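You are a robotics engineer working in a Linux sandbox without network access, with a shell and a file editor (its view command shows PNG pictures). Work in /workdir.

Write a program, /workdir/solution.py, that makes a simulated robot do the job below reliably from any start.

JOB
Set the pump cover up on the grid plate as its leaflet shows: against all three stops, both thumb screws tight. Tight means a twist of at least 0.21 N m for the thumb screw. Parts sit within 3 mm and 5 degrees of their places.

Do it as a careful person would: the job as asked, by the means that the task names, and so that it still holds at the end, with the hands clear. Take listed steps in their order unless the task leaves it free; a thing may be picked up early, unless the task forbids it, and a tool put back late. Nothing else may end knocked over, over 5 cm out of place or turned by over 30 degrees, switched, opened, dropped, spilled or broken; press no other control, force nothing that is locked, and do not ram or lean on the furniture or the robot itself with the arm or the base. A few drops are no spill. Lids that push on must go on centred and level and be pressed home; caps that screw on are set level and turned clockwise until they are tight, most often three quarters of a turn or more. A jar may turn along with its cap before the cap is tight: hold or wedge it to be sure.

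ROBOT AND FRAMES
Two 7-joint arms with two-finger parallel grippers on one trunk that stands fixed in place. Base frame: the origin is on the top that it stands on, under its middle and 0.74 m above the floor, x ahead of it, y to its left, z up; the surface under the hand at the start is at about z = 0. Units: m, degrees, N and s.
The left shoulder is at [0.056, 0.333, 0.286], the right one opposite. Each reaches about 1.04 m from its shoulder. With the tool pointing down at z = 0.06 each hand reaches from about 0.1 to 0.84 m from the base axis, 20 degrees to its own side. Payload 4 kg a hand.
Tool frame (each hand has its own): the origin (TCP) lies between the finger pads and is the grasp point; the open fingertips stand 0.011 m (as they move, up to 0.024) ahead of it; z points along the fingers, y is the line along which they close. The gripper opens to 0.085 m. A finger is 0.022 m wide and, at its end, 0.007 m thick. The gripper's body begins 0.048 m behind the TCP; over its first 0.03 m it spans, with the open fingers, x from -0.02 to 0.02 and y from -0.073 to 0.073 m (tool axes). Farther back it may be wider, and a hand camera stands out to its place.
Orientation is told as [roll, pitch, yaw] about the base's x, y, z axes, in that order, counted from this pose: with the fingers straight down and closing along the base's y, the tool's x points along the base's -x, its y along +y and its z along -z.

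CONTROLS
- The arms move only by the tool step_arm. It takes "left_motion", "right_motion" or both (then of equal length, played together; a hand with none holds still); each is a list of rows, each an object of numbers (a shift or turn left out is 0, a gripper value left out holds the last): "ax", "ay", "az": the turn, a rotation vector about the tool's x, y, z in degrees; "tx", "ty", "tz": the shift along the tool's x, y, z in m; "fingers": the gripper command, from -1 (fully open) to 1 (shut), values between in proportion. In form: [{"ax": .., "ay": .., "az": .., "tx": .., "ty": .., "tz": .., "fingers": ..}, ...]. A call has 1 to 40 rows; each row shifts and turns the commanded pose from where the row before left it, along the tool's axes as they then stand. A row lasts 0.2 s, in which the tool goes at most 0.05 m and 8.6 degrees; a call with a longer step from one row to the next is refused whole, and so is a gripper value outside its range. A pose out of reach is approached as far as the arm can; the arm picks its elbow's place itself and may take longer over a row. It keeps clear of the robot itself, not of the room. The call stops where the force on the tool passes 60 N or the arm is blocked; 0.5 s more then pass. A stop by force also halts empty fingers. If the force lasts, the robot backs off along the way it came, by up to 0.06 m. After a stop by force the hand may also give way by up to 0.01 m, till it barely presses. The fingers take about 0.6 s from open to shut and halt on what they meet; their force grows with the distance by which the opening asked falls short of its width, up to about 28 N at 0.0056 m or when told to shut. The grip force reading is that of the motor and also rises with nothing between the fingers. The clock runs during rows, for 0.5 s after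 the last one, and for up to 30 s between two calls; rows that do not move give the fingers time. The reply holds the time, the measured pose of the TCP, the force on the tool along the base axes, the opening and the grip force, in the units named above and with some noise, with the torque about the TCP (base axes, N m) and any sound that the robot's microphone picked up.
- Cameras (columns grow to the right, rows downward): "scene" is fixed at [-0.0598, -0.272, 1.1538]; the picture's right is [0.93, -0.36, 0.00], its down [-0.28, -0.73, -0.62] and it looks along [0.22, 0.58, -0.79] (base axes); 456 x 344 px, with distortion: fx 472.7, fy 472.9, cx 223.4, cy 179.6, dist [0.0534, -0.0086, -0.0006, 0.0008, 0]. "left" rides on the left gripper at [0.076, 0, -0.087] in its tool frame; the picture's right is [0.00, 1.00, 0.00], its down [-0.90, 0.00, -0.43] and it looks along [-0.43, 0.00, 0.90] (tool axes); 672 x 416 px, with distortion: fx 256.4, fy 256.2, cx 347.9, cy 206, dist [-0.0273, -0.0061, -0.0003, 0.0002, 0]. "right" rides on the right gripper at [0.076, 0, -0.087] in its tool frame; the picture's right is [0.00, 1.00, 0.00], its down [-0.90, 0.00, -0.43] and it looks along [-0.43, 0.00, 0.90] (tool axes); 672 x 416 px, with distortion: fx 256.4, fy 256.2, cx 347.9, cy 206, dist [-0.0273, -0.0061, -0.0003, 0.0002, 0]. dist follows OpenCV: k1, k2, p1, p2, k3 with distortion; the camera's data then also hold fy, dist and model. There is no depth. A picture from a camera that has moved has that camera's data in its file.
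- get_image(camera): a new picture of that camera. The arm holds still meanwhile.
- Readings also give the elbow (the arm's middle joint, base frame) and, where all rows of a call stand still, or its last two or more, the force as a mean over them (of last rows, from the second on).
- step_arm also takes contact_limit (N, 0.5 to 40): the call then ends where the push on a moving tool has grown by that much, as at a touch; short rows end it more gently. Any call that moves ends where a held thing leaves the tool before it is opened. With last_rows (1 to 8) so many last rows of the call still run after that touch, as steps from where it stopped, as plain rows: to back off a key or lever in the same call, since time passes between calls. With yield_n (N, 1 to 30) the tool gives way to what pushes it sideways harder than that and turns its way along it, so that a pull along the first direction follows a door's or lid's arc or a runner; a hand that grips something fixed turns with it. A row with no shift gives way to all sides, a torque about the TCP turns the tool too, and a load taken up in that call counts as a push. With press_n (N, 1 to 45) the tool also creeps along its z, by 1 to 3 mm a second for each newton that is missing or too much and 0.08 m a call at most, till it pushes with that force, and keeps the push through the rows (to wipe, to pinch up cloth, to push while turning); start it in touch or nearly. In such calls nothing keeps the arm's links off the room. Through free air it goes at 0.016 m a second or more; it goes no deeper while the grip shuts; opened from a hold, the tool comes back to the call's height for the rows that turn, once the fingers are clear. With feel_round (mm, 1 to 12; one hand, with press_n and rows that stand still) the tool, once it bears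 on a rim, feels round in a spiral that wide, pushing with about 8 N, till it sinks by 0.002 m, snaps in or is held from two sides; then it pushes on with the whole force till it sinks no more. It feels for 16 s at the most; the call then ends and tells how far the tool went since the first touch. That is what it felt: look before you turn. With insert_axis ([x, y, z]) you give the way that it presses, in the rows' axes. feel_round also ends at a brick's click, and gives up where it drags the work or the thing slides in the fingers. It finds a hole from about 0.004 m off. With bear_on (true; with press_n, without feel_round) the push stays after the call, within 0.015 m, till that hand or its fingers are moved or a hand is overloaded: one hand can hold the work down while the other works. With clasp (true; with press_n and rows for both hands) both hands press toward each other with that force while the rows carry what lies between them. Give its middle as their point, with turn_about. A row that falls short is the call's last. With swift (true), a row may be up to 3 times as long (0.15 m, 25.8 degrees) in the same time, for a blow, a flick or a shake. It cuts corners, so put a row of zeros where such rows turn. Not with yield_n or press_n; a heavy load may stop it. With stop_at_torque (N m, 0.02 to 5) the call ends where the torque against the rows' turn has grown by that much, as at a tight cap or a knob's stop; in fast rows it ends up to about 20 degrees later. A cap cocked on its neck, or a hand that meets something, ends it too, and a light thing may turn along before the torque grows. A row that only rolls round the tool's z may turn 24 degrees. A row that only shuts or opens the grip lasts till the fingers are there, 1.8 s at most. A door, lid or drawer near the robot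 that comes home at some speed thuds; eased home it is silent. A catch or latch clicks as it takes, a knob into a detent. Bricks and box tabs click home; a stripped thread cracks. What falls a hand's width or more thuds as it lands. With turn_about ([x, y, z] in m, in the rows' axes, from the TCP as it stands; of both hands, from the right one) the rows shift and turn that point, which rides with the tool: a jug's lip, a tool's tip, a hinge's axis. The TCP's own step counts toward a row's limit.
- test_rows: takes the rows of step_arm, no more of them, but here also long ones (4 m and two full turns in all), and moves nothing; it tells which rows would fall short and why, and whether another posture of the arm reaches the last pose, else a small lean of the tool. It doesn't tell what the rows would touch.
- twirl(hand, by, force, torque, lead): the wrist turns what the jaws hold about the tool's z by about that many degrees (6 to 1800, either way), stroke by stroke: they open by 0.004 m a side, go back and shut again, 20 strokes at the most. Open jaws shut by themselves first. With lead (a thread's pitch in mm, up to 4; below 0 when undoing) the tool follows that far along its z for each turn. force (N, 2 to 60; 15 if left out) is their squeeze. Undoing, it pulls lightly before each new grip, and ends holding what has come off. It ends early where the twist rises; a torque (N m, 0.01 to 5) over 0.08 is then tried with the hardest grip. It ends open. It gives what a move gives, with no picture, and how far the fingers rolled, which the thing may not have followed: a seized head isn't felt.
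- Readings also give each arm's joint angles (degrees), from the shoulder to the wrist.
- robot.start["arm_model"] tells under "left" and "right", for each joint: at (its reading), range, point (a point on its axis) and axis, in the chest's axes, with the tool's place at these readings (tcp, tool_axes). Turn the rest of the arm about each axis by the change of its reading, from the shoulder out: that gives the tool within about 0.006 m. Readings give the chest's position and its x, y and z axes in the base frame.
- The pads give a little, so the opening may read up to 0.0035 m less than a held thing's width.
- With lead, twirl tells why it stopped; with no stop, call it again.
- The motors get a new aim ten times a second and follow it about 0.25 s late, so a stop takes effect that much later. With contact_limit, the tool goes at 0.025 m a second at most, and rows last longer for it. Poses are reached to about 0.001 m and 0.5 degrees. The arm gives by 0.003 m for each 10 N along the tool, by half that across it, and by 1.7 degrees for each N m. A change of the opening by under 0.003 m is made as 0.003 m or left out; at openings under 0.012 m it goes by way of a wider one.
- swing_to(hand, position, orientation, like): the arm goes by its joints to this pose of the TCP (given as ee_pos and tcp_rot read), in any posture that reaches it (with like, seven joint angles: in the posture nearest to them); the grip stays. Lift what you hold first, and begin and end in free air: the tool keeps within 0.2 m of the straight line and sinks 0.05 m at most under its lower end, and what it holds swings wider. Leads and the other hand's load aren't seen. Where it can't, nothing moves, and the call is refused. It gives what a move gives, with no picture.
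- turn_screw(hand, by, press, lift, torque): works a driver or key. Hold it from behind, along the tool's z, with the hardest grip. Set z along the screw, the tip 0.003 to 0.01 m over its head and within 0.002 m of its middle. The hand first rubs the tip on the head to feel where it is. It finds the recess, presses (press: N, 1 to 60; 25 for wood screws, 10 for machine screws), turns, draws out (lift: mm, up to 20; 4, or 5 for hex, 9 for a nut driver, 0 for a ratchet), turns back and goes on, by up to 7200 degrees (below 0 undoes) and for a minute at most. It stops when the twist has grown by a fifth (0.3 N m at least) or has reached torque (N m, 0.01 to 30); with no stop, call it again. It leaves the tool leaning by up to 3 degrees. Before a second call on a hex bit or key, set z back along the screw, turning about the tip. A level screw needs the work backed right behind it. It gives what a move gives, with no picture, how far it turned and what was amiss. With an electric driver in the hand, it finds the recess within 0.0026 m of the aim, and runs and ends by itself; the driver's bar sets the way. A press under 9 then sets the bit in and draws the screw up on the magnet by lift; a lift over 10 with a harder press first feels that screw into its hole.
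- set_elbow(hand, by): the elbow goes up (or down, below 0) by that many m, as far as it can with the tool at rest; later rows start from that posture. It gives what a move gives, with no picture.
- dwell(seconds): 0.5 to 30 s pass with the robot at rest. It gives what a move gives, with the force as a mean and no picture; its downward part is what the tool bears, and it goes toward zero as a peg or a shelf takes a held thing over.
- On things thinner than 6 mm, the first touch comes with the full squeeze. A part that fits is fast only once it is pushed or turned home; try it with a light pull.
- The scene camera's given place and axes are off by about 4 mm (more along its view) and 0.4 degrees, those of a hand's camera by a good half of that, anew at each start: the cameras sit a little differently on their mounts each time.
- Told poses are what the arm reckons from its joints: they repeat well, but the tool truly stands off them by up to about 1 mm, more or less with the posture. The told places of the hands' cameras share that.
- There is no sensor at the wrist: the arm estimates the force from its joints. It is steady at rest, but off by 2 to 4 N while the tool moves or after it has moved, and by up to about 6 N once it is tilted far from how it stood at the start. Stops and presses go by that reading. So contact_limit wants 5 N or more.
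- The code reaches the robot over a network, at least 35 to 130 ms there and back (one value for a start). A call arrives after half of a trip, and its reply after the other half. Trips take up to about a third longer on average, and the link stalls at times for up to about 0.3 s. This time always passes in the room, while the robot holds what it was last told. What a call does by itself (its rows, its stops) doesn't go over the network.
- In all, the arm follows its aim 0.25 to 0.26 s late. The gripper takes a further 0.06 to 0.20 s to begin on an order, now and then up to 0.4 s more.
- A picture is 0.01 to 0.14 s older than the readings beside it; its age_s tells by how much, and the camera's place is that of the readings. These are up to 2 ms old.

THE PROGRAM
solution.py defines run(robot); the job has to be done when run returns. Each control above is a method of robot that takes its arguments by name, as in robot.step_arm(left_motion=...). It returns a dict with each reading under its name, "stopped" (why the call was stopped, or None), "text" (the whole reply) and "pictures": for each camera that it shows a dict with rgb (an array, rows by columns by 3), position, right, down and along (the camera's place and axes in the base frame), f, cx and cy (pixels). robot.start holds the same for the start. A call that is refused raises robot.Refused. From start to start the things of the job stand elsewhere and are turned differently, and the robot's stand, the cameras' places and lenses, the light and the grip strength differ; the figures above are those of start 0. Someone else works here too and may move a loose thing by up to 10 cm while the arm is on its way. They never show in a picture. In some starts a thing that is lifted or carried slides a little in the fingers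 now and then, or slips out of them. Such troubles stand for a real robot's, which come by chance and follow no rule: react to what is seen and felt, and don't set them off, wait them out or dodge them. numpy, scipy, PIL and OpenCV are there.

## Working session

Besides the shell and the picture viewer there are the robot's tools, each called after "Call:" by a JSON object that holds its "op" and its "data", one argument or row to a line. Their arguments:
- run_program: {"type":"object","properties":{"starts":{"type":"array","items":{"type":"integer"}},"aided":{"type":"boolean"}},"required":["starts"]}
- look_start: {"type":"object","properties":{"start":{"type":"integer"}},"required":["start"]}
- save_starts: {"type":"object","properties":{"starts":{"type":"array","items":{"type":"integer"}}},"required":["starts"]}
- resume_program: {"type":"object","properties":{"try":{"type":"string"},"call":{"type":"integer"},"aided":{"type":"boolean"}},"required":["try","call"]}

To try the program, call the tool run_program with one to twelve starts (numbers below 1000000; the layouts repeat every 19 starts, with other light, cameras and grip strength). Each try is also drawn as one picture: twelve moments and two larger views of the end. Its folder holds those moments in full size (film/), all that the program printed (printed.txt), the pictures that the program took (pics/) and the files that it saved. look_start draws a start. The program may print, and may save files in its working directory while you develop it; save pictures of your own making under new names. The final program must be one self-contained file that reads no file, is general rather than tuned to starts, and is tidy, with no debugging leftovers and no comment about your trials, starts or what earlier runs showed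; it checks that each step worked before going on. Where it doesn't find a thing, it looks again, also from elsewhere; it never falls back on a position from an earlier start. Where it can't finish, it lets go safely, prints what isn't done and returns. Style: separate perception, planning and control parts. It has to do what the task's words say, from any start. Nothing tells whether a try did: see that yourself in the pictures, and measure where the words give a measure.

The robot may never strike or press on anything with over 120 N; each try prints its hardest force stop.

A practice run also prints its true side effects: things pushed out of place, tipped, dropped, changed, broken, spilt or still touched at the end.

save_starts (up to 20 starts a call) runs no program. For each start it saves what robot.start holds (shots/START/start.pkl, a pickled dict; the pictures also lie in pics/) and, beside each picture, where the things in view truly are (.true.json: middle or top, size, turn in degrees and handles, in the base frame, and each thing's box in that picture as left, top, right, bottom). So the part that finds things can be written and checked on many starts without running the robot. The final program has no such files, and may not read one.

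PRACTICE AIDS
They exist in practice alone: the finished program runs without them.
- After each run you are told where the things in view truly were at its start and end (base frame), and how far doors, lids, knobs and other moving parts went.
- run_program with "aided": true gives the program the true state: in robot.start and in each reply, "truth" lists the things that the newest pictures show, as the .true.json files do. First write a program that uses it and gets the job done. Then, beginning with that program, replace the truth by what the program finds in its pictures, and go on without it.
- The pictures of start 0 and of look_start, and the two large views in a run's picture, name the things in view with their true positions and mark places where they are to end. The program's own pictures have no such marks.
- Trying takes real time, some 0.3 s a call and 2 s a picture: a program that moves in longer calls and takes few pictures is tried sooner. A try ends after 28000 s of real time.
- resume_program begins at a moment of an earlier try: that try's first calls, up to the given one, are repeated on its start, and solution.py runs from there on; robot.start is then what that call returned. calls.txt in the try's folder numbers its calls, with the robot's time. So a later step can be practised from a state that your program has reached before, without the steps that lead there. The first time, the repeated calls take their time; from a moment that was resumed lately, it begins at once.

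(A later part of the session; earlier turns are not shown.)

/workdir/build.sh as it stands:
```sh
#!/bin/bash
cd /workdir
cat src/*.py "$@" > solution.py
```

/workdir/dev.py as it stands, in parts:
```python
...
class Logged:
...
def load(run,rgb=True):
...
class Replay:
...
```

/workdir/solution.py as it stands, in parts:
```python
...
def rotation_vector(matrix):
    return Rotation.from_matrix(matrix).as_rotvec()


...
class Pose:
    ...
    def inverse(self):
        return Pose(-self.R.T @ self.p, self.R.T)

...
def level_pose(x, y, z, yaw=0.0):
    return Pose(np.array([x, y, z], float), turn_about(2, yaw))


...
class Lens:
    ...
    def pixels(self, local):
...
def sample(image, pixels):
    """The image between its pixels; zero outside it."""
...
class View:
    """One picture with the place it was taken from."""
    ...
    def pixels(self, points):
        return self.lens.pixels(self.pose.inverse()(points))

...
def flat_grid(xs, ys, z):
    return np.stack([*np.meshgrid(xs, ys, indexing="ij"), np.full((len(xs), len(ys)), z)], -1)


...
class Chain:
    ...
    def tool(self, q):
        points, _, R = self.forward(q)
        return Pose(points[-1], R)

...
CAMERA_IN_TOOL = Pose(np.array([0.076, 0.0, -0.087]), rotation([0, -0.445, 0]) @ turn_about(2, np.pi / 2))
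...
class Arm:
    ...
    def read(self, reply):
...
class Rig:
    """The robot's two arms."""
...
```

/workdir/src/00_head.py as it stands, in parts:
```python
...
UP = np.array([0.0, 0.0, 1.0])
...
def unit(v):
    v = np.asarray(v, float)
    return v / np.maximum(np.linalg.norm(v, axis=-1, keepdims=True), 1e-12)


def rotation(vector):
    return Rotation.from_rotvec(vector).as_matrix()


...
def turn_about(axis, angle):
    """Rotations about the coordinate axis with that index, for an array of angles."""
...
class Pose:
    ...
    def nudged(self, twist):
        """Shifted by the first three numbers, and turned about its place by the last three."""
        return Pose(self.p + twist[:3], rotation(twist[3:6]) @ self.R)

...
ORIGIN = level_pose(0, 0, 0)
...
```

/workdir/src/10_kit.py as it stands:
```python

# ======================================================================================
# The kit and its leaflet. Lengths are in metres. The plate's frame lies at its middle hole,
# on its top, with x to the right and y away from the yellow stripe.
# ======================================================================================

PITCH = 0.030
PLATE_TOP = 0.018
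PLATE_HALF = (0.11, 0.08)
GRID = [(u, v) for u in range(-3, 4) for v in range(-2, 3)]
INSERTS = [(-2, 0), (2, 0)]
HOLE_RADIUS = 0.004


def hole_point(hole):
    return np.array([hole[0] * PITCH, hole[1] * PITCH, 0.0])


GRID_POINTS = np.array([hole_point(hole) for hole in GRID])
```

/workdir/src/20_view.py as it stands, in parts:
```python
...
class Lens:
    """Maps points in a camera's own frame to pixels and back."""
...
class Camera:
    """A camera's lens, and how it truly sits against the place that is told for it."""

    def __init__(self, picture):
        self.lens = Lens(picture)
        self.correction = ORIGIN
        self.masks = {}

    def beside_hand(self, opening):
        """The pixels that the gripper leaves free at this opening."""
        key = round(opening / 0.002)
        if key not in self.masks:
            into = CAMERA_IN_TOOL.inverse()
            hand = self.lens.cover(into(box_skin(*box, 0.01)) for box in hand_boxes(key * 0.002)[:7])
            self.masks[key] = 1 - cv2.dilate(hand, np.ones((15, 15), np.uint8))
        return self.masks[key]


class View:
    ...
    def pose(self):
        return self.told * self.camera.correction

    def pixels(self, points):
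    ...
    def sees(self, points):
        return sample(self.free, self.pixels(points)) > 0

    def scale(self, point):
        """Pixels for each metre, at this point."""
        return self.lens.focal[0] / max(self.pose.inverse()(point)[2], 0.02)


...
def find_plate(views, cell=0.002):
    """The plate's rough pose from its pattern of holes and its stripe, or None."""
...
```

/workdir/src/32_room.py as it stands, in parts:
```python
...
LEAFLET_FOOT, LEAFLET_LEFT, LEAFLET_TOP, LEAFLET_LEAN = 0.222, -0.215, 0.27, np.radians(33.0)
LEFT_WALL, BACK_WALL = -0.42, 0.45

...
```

View /workdir/v/a.png

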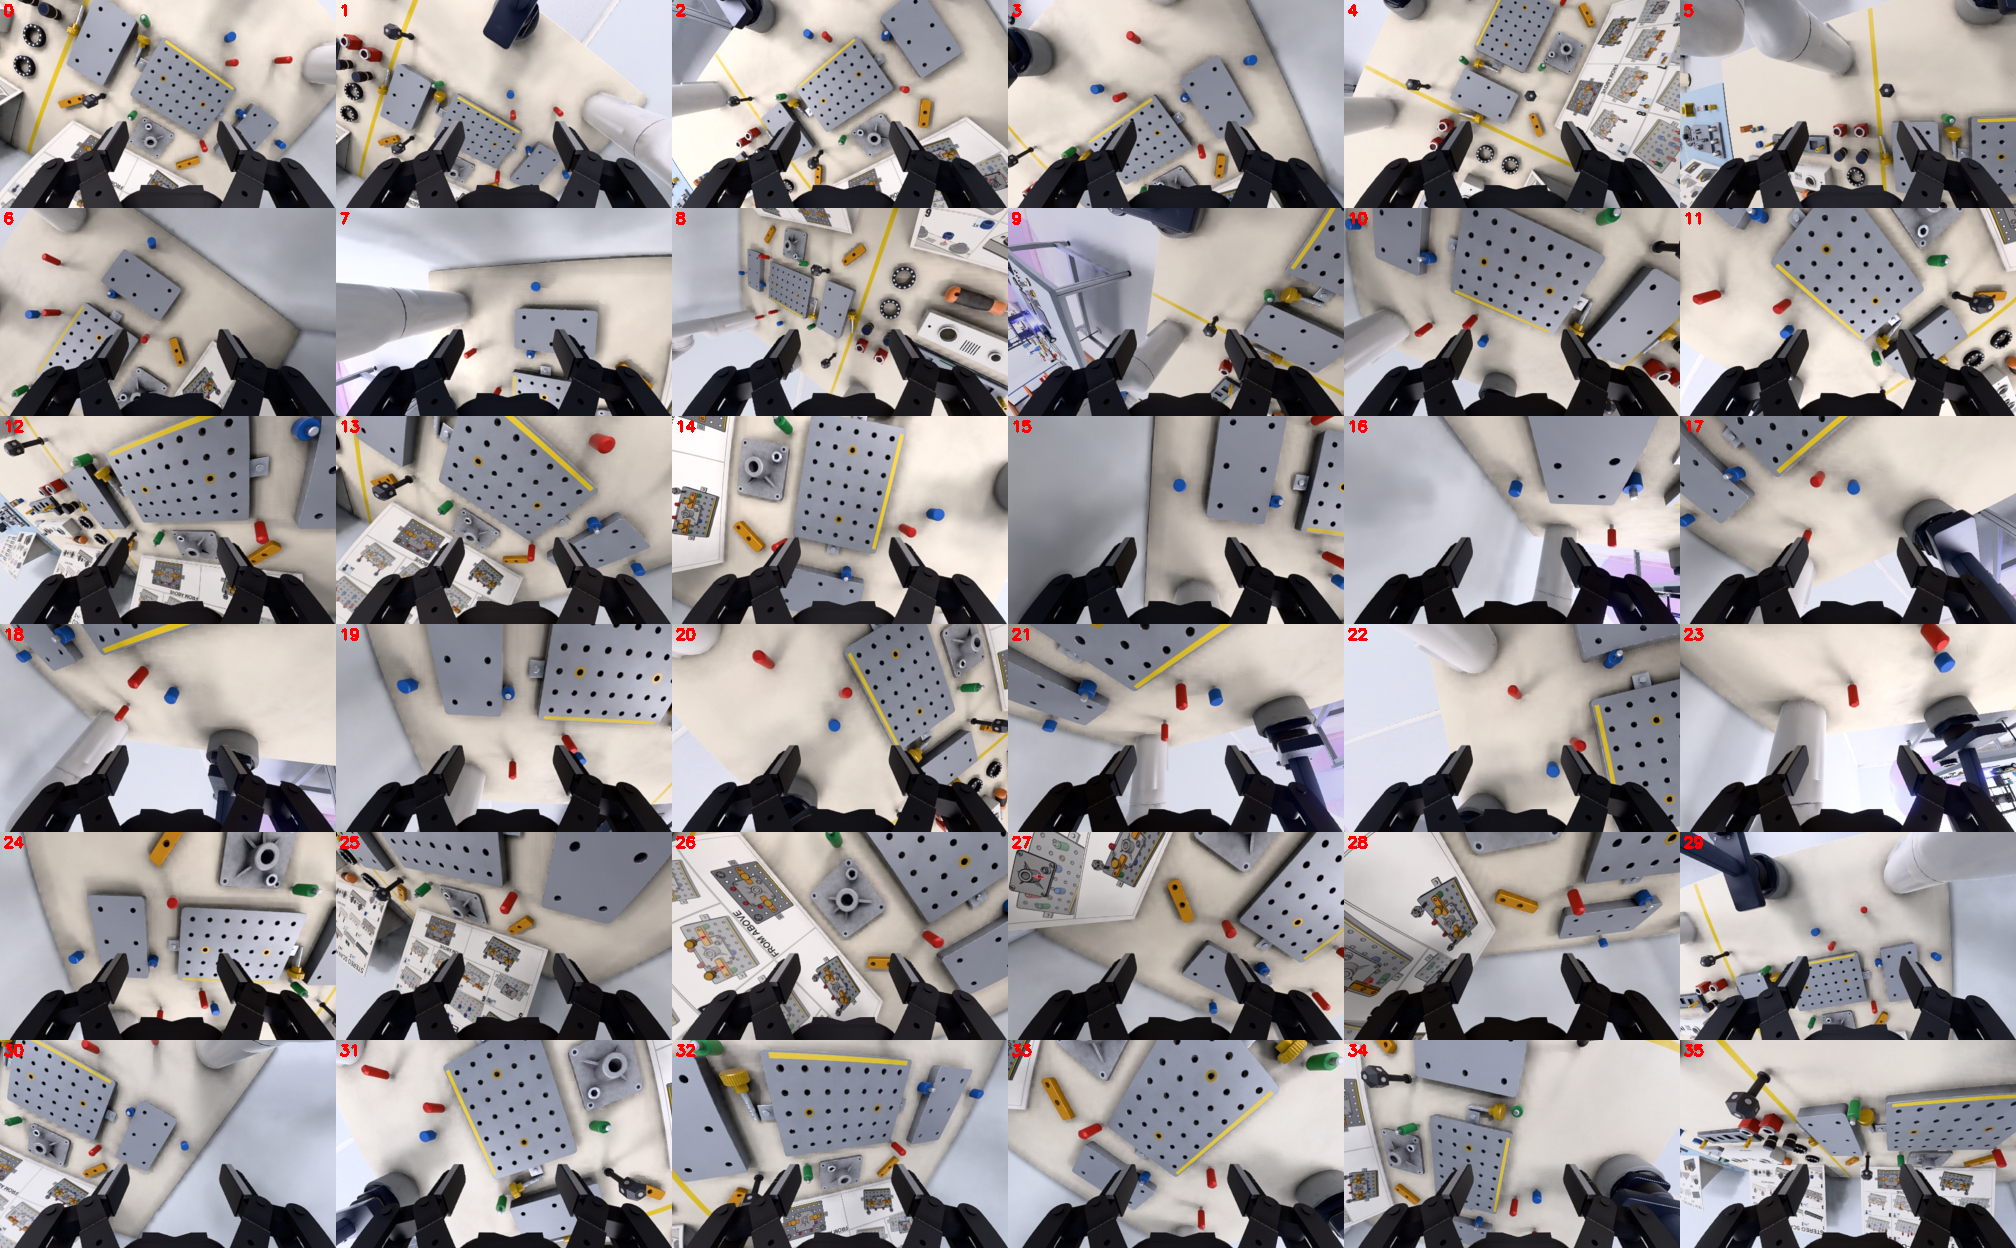

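```bash
cd /workdir
cat > tv.py <<'EOF'
from solution import *
import dev
np.set_printoptions(precision=4,suppress=True,linewidth=160)
def views_of(run):
    L=dev.load(run);st=L[0][2]
    class Rb: start=st
    rig=Rig(Rb);V=[];truth=None
    for n,k,o in L[1:]:
        if isinstance(o,str): continue
        for a in rig.arms: a.read(o)
        if 'truth' in o and o['truth']: truth=o['truth']
        if n=='get_image' and k['camera']!='scene':
            a=rig.arms[k['camera']=='right'];v=View(a.camera,o['pictures'][a.side],a.pose,a.opening);v.side=a.side;v.q=a.posture;v.age=o['pictures'][a.side]['age_s'];v.truth=truth;v.file=o['pictures'][a.side]['file'];V.append(v)
    return rig,V,st
def tile(ims,n,f='v/a.png'):
    h=max(i.shape[0] for i in ims);w=max(i.shape[1] for i in ims)
    ims=[cv2.copyMakeBorder(i,0,h-i.shape[0],0,w-i.shape[1],0) for i in ims]
    ims=ims+[ims[0]*0]*(-len(ims)%n)
    cv2.imwrite(f,np.vstack([np.hstack(ims[i:i+n]) for i in range(0,len(ims),n)]))
EOF
cat > t.py <<'EOF'
from tv import *
rig,V,st=views_of('runs/007_start1')
for v in V[:4]+V[31:35]:
    M=v.tool.inverse()*v.told;print(v.side,M.p,np.degrees(rotation_vector(CAMERA_IN_TOOL.R.T@M.R)),v.told.p-v.tool(CAMERA_IN_TOOL.p),v.age)
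plate=level_pose(.312,.07,.018,-np.pi/2)
ims=[]
for i in [10,12,14,19]:
    g=plate(flat_grid(np.arange(-.1,.02,.0003),np.arange(-.04,.09,.0003),0)).transpose(1,0,2)[::-1]
    ims.append(sample(V[i].rgb,V[i].pixels(g))[:,:,::-1].copy())
for i in [7,15,6,3]:
    g=plate(flat_grid(np.arange(-.46,-.26,.0005),np.arange(-.1,.116,.0005),-0.018)).transpose(1,0,2)[::-1]
    im=sample(V[i].rgb,V[i].pixels(g))[:,:,::-1].copy()
    for u in [-.42,-.40,-.38,-.36]: im[::6,int((u+.46)/.0005)]=(0,0,255)
    ims.append(im)
tile(ims,4)
EOF
python3 t.py
```

```text
right [ 0.0759  0.0014 -0.0865] [ 0.0398  0.1317 -0.0119] [-0.0008  0.0012 -0.0005] 0.046
right [ 0.0765  0.001  -0.0859] [ 0.0444  0.1098 -0.1133] [-0.0011  0.0005 -0.001 ] 0.019
right [ 0.077  -0.0004 -0.086 ] [ 0.0746  0.0467 -0.1128] [-0.0014  0.0003 -0.0006] 0.039
right [ 0.0771 -0.0001 -0.086 ] [ 0.0418  0.0368 -0.1076] [-0.0011  0.0006 -0.0008] 0.039
left [ 0.0759  0.     -0.0871] [ 0.031   0.0028 -0.1151] [-0.     -0.0001  0.    ] 0.03
left [ 0.0754 -0.0002 -0.087 ] [ 0.087   0.1404 -0.076 ] [ 0.0006 -0.0002  0.    ] 0.03
left [ 0.0758 -0.0002 -0.0871] [-0.0218  0.0407 -0.1266] [-0.      0.0003  0.0001] 0.033
left [ 0.0757 -0.0004 -0.087 ] [-0.0119  0.1119 -0.0626] [0.0004 0.0003 0.    ] 0.019
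```

View /workdir/v/a.png

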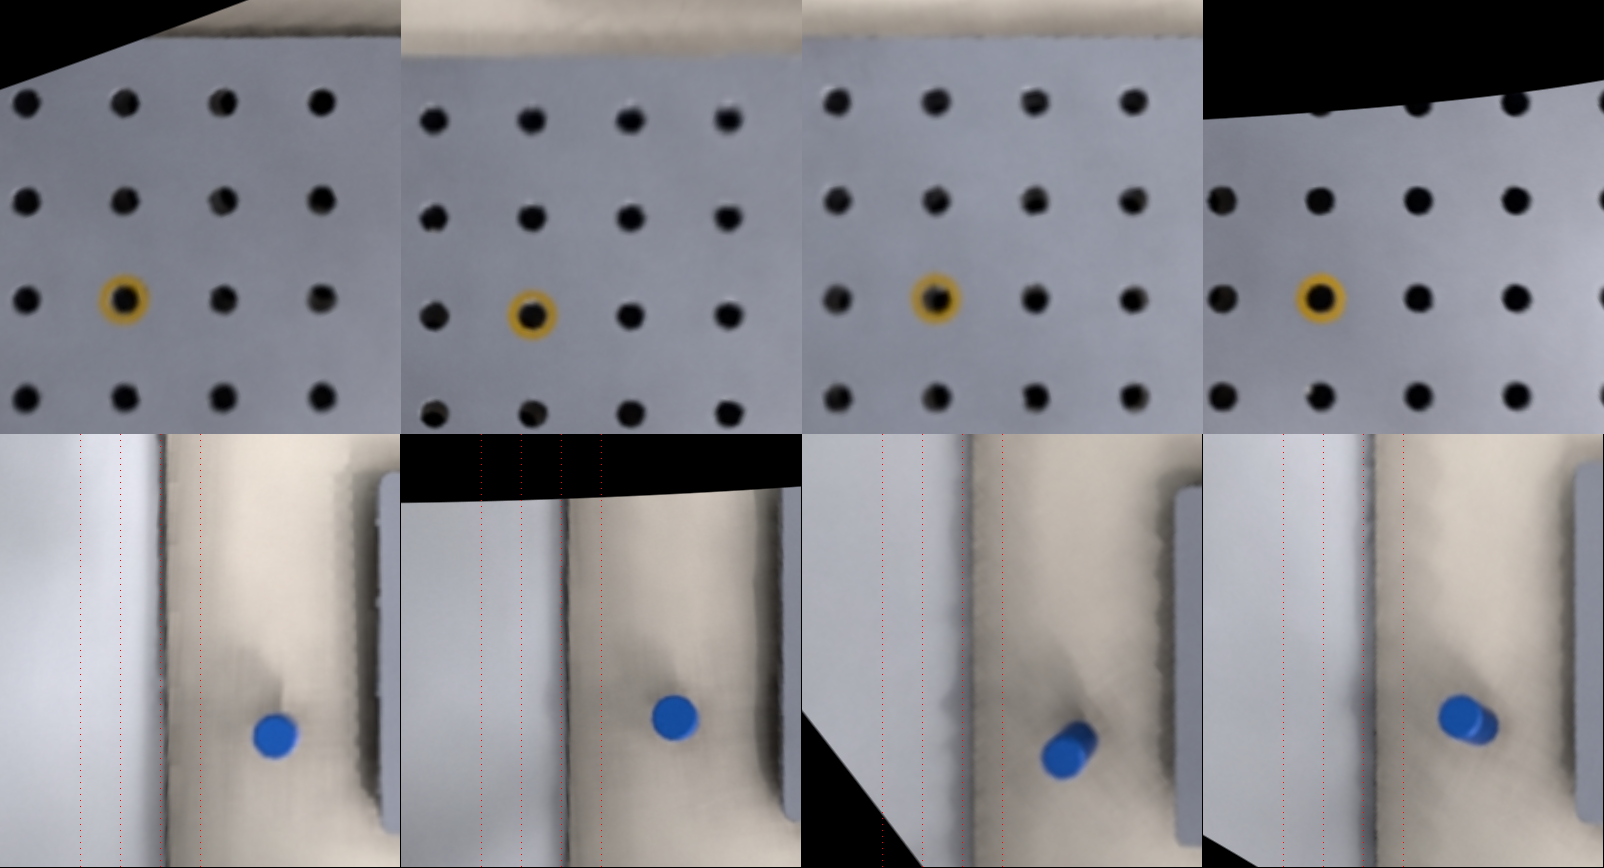

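```bash
cd /workdir; sed -i 's/LEFT_WALL, BACK_WALL = -0.42, 0.45/LEFT_WALL, BACK_WALL = -0.385, 0.41/' src/32_room.py
cat >> src/20_view.py <<'EOF'

def measure_hole(view, centre, R, radius=HOLE_RADIUS, search=0.005, surround=0.0025):
    """The middle of the dark round hole near this point of a face with the frame R, or None."""
    cell = 0.0004
    ticks = np.arange(-(radius + search + surround), radius + search + surround, cell)
    patch = flat_grid(ticks, ticks, 0.0)
    pixels = view.pixels(centre + patch @ R.T)
    light = sample(view.rgb, pixels)[..., :2].mean(-1, dtype=np.float32)
    soft = cv2.GaussianBlur(light, (0, 0), 0.6 * radius / cell)
    soft[np.linalg.norm(patch, axis=-1) > search] = np.inf
    middle = patch[np.unravel_index(soft.argmin(), soft.shape)]
    for _ in range(3):
        apart = np.linalg.norm(patch - middle, axis=-1)
        ring = light[(apart > radius + 0.6 * surround) & (apart < radius + 1.4 * surround)]
        level, core = np.median(ring), np.median(light[apart < radius / 2])
        if core > 0.65 * level or level < 25:
            return None
        dark = np.clip((0.65 * level + 0.35 * core - light) / (level - core) * 4 + 0.5, 0, 1)
        dark *= apart < radius + 0.7 * surround
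        middle = (patch * dark[..., None]).sum((0, 1)) / dark.sum()
    size = np.sqrt(dark.sum() / np.pi) * cell
    plain = np.abs(ring - level).max() < 0.45 * (level - core)
    inside = sample(view.free, pixels[apart < radius + 1.4 * surround]).all()
    if plain and inside and 0.8 * radius < size < 1.25 * radius:
        return centre + R @ middle
    return None


def measure_grid(view, plate, search=0.005):
    """The plate's holes that show plainly in a view: their points on the plate, and their pixels."""
    points, pixels = [], []
    for hole, point in zip(GRID, GRID_POINTS):
        centre = plate(point)
        line = view.pose.p - centre
        if hole not in INSERTS and view.sees(centre) and view.scale(centre) > 550 and unit(line)[2] > 0.6:
            found = measure_hole(view, centre, plate.R, search=search)
            if found is not None:
                points.append(point)
                pixels.append(view.pixels(found))
    return np.array(points).reshape(-1, 3), np.array(pixels).reshape(-1, 2)

EOF
./build.sh; cat > t.py <<'EOF'
from tv import *
import sys,time
rig,V,st=views_of(sys.argv[1])
plate=find_plate(V[:8])
t=time.time()
for v in V: v.obs=measure_grid(v,plate,0.008)
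print(time.time()-t,[len(v.obs[0]) for v in V])
for side in ['left','right']:
  W=[v for v in V if v.side==side and len(v.obs[0])>=10]
  if not W: continue
  for mode in 'AB':
   for free in (0,1):
    def cam(v,x,i):
        base=v.told if mode=='A' else v.tool*CAMERA_IN_TOOL
        c=base*ORIGIN.nudged(x[:6])
        return c.nudged(x[11+6*i:17+6*i]) if free else c
    def pl(x): return plate.nudged(np.r_[x[6:9],0,0,x[9]])
    def f(x):
        r=[(v.lens.pixels(cam(v,x,i).inverse()(pl(x)(v.obs[0]*(1+x[10]))))-v.obs[1]).ravel() for i,v in enumerate(W)]
        if free: r.append(x[11:]*np.tile([1/.0004]*3+[1/.001]*3,len(W))*0.2)
        return np.concatenate(r)
    s=least_squares(f,np.zeros(11+free*6*len(W)),loss='soft_l1',f_scale=0.5,x_scale=0.001)
    n=sum(len(v.obs[0]) for v in W)*2
    print(side,mode,free,len(W),'rms',s.fun[:n].std().round(3),'t',s.x[:3]*1e3,'r',np.degrees(s.x[3:6]),'plate',pl(s.x).p,np.degrees(pl(s.x).yaw).round(2),'scale',s.x[10].round(4))
    if free: print('   view shifts sd mm',s.x[11:].reshape(-1,6)[:,:3].std(0)*1e3,'deg',np.degrees(s.x[11:].reshape(-1,6)[:,3:].std(0)))
EOF
python3 t.py runs/007_start1
```

```text
2.481276035308838 [33, 22, 33, 14, 29, 3, 8, 0, 7, 5, 32, 32, 32, 31, 33, 6, 0, 5, 2, 22, 31, 6, 10, 0, 23, 6, 11, 17, 3, 19, 32, 32, 33, 30, 18, 6, 0, 0, 24, 9, 20, 8, 0, 30, 8, 5]
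left A 0 9 rms 0.146 t [0.3259 0.0836 2.3377] r [ 0.0355 -0.1832  0.1067] plate [0.3131 0.0705 0.0154] -89.92 scale -0.0003
left A 1 9 rms 0.097 t [ 0.3891 -0.0182  2.0393] r [-0.0095 -0.1927  0.0745] plate [0.3132 0.0702 0.0156] -89.91 scale -0.0001
   view shifts sd mm [0.0986 0.0887 0.1409] deg [0.0272 0.0229 0.0139]
left B 0 9 rms 0.176 t [ 0.1924 -0.1322  2.6979] r [-0.0383 -0.1285  0.0562] plate [0.3131 0.0702 0.0153] -89.96 scale -0.0014
left B 1 9 rms 0.095 t [0.2857 0.379  1.9716] r [ 0.0248 -0.135   0.0116] plate [0.3131 0.0701 0.0158] -89.93 scale -0.0002
   view shifts sd mm [0.1048 0.103  0.138 ] deg [0.0283 0.0282 0.0243]
right A 0 16 rms 0.22 t [1.4705 1.3899 0.1561] r [-0.0537  0.0521  0.0635] plate [0.3105 0.0714 0.0149] -89.88 scale -0.0005
right A 1 16 rms 0.098 t [ 1.3614  2.3811 -0.3483] r [0.1102 0.0673 0.0399] plate [0.3106 0.0714 0.0154] -89.87 scale 0.0006
   view shifts sd mm [0.1543 0.1182 0.2026] deg [0.0266 0.0192 0.0259]
right B 0 16 rms 0.281 t [1.6104 1.5377 0.5785] r [-0.0517  0.0695 -0.0035] plate [0.3121 0.0704 0.0153] -89.9 scale -0.0006
right B 1 16 rms 0.098 t [1.4723 2.4858 0.1471] r [ 0.1046  0.086  -0.0082] plate [0.3121 0.0705 0.0158] -89.92 scale 0.0005
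   view shifts sd mm [0.1226 0.2058 0.2187] deg [0.031  0.0231 0.0217]
```

```bash
cd /workdir
sed -i 's/^PLATE_TOP = 0.018/PLATE_TOP = 0.016/' src/10_kit.py
python3 - <<'EOF'
import re
p='/workdir/src/20_view.py';s=open(p).read()
s=s.replace('''    """A camera's lens, and how it truly sits against the place that is told for it."""

    def __init__(self, picture):
        self.lens = Lens(picture)
        self.correction = ORIGIN
''','''    """A camera's lens and, for a hand's camera, how it sits on the tool."""

    def __init__(self, picture):
        self.lens = Lens(picture)
        self.mount = CAMERA_IN_TOOL
''')
s=s.replace('''        return self.told * self.camera.correction
''','''        return self.told if self.tool is None else self.tool * self.camera.mount
''')
s+='''
def calibrate(sightings, plate):
    """A hand camera's mount and the plate's pose, from (view, points, pixels) of its holes."""
    count = len(sightings)
    owner = np.concatenate([np.full(len(points), i) for i, (_, points, _) in enumerate(sightings)])
    points, pixels = (np.concatenate([sighting[k] for sighting in sightings]) for k in (1, 2))
    tool_p = np.array([view.tool.p for view, _, _ in sightings])
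    tool_R = np.array([view.tool.R for view, _, _ in sightings])
    lens = sightings[0][0].lens
    plate = level_pose(*plate.p[:2], PLATE_TOP, plate.yaw)
    spread = np.concatenate([[.003] * 3, [.005] * 3, [.02, .02, .0006, .05],
                             np.tile([.0003] * 3 + [.001] * 3, count)])

    def unpack(x):
        x = x * spread
        return (CAMERA_IN_TOOL.nudged(x[:6]), plate.nudged(np.r_[x[6:9], 0, 0, x[9]]), x[10:].reshape(-1, 6))

    def residuals(x):
        mount, placed, play = unpack(x)
        offsets = placed(points) - (tool_p + play[:, :3])[owner]
        in_tool = np.einsum("ni,nij->nj", offsets, (rotation(play[:, 3:]) @ tool_R)[owner])
        errors = (lens.pixels(mount.inverse()(in_tool)) - pixels).ravel() / 0.25
        return np.concatenate([errors / (1 + (errors / 3) ** 2) ** 0.25, x])

    return unpack(least_squares(residuals, np.zeros(len(spread)), max_nfev=30).x)[:2]

'''
open(p,'w').write(s)
EOF
cat >> tv.py <<'EOF'
def calibrated(run):
    rig,V,st=views_of(run)
    plate=find_plate(V[:6]); P={}
    for a in rig.arms:
        S=[(v,*measure_grid(v,plate,0.008)) for v in V if v.side==a.side]
        S=[s for s in S if len(s[1])>=10]
        if S:
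            a.camera.mount,P[a.side]=calibrate(S,plate)
            print(a.side,(a.camera.mount.p-CAMERA_IN_TOOL.p)*1e3,P[a.side].p,np.degrees(P[a.side].yaw))
    return rig,V,st,P
EOF
./build.sh; cat > t.py <<'EOF'
from tv import *
rig,V,st,P=calibrated('runs/007_start1')
ims=[]
for t in V[-1].truth:
    if t['name'].split()[-1] not in ('rest','stop','post','tower') : continue
    c=np.array(t['centre'])
    W=[v for v in V if v.sees(c) and v.sees(c+[0,0,.03]) and v.sees(c-[0,0,.02])]
    v=max(W,key=lambda v:v.scale(c)*np.sqrt(1-unit(v.pose.p-c)[2]**2)**2)
    d=v.pose.p-c;x=unit(np.cross(UP,d));res=0.0002
    xs=np.arange(-.022,.022,res);zs=np.arange(.1,-.012,-res)
    g=c*[1,1,0]+xs[None,:,None]*x+zs[:,None,None]*UP
    im=cv2.remap(v.rgb[:,:,::-1].copy(),v.pixels(g).astype('f4'),None,cv2.INTER_CUBIC)
    for z in range(0,100,10): im[int((.1-z/1000)/res),::8]=(0,0,255);cv2.putText(im,str(z),(0,int((.1-z/1000)/res)),0,.35,(0,0,0))
    for xx in (-10,0,10): im[::8,int((.022+xx/1000)/res)]=(0,0,255)
    cv2.putText(im,'el %d'%np.degrees(np.arcsin(unit(d)[2])),(100,15),0,.5,(0,0,0))
    ims.append(im)
tile(ims,5)
EOF
python3 t.py
```

```text
left [-1.1992  0.3144  1.5076] [0.3131 0.0702 0.0159] -89.94471316974696
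right [-2.3021  1.5315 -0.9292] [0.3121 0.0705 0.0159] -89.89858330133256
```

View /workdir/v/a.png

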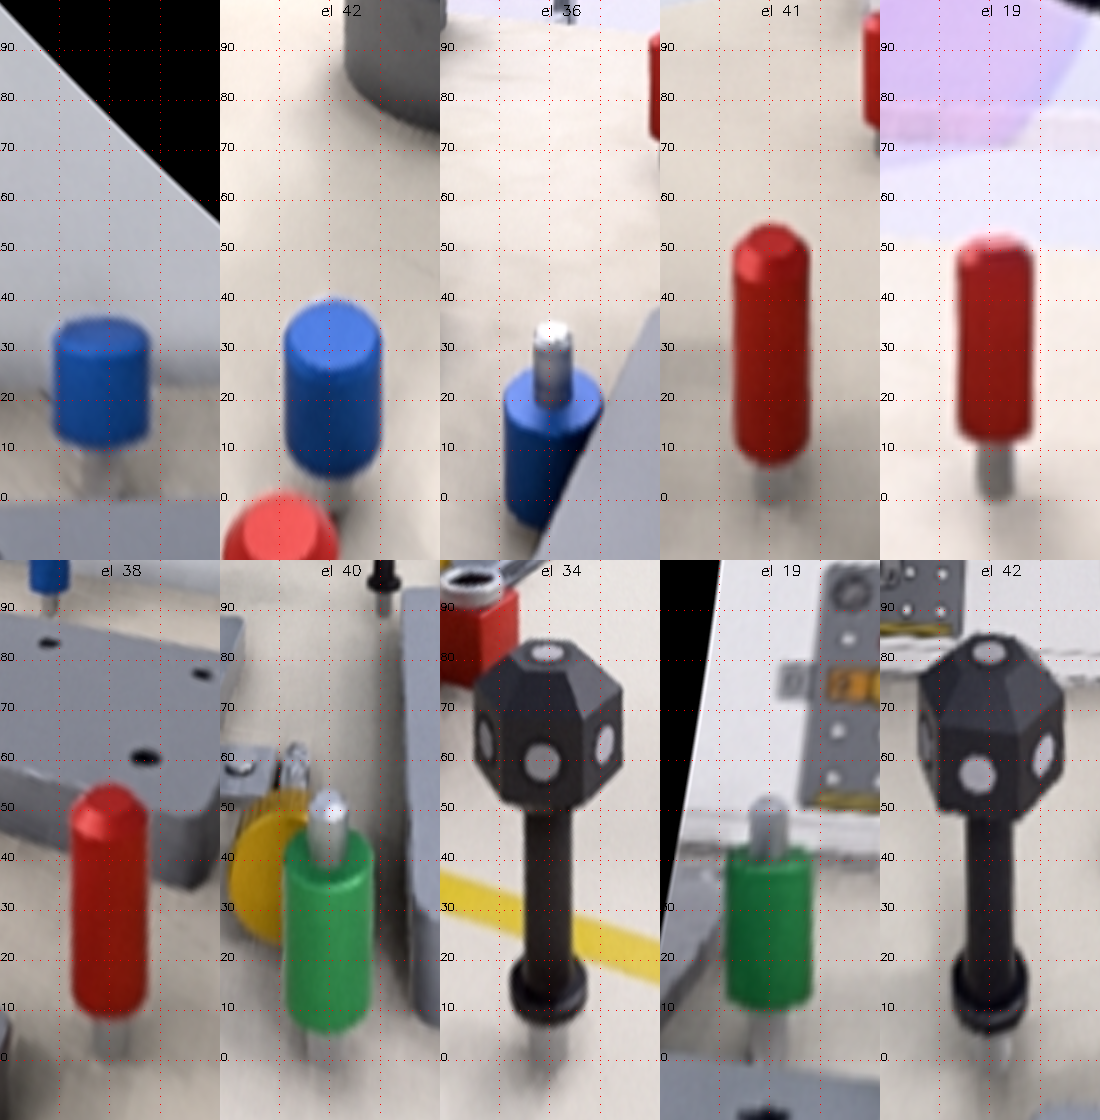

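```bash
cd /workdir
cat > t.py <<'EOF'
from tv import *
rig,V,st,P=calibrated('runs/007_start1')
ims=[]
def ortho(v,c,yaw,hx,hy,res,z):
    xs=np.arange(-hx,hx,res);ys=np.arange(hy,-hy,-res);R=turn_about(2,yaw)
    g=np.r_[c[:2],z]+xs[None,:,None]*R[:,0]+ys[:,None,None]*R[:,1]
    im=cv2.remap(v.rgb[:,:,::-1].copy(),v.pixels(g).astype('f4'),None,cv2.INTER_CUBIC)
    for y in np.arange(-.06,.061,.01):
        if abs(y)<hy-1e-4: im[int((hy-y)/res),::8]=(0,0,255)
        if abs(y)<hx-1e-4: im[::8,int((hx+y)/res)]=(0,0,255)
    cv2.putText(im,'el %d'%np.degrees(np.arcsin(unit(v.pose.p-c)[2])),(10,15),0,.5,(0,0,0))
    return im
for t in V[-1].truth:
    c=np.array(t['centre']);k=t['name'].split()[-1]
    W=[v for v in V if v.sees(c+[[.03,0,0],[-.03,0,0],[0,.03,0],[0,-.03,0]]).all()]
    W.sort(key=lambda v:-v.scale(c)*unit(v.pose.p-c)[2]**4)
    if k=='cover':
        ims+=[ortho(W[0],c,-np.pi/2,.06,.06,.0002,.008),ortho(W[0],c,-np.pi/2,.06,.06,.0002,.034)]
        W.sort(key=lambda v:-v.scale(c)*(1-unit(v.pose.p-c)[2]**2)**.7)
        u=W[0].pixels(c).astype(int);ims.append(cv2.resize(W[0].rgb[max(u[1]-60,0):u[1]+60,u[0]-60:u[0]+60,::-1],None,fx=5,fy=5,interpolation=2))
    if k=='strap' and c[1]>0: ims.append(ortho(W[0],c,np.radians(t['yaw']),.06,.024,.0002,.012))
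    if k=='screw': ims.append(ortho(W[0],c,np.radians(t['yaw']),.06,.045,.0002,.010))
tile(ims,3)
EOF
python3 t.py
```

```text
left [-1.1992  0.3144  1.5076] [0.3131 0.0702 0.0159] -89.94471316974696
right [-2.3021  1.5315 -0.9292] [0.3121 0.0705 0.0159] -89.89858330133256
```

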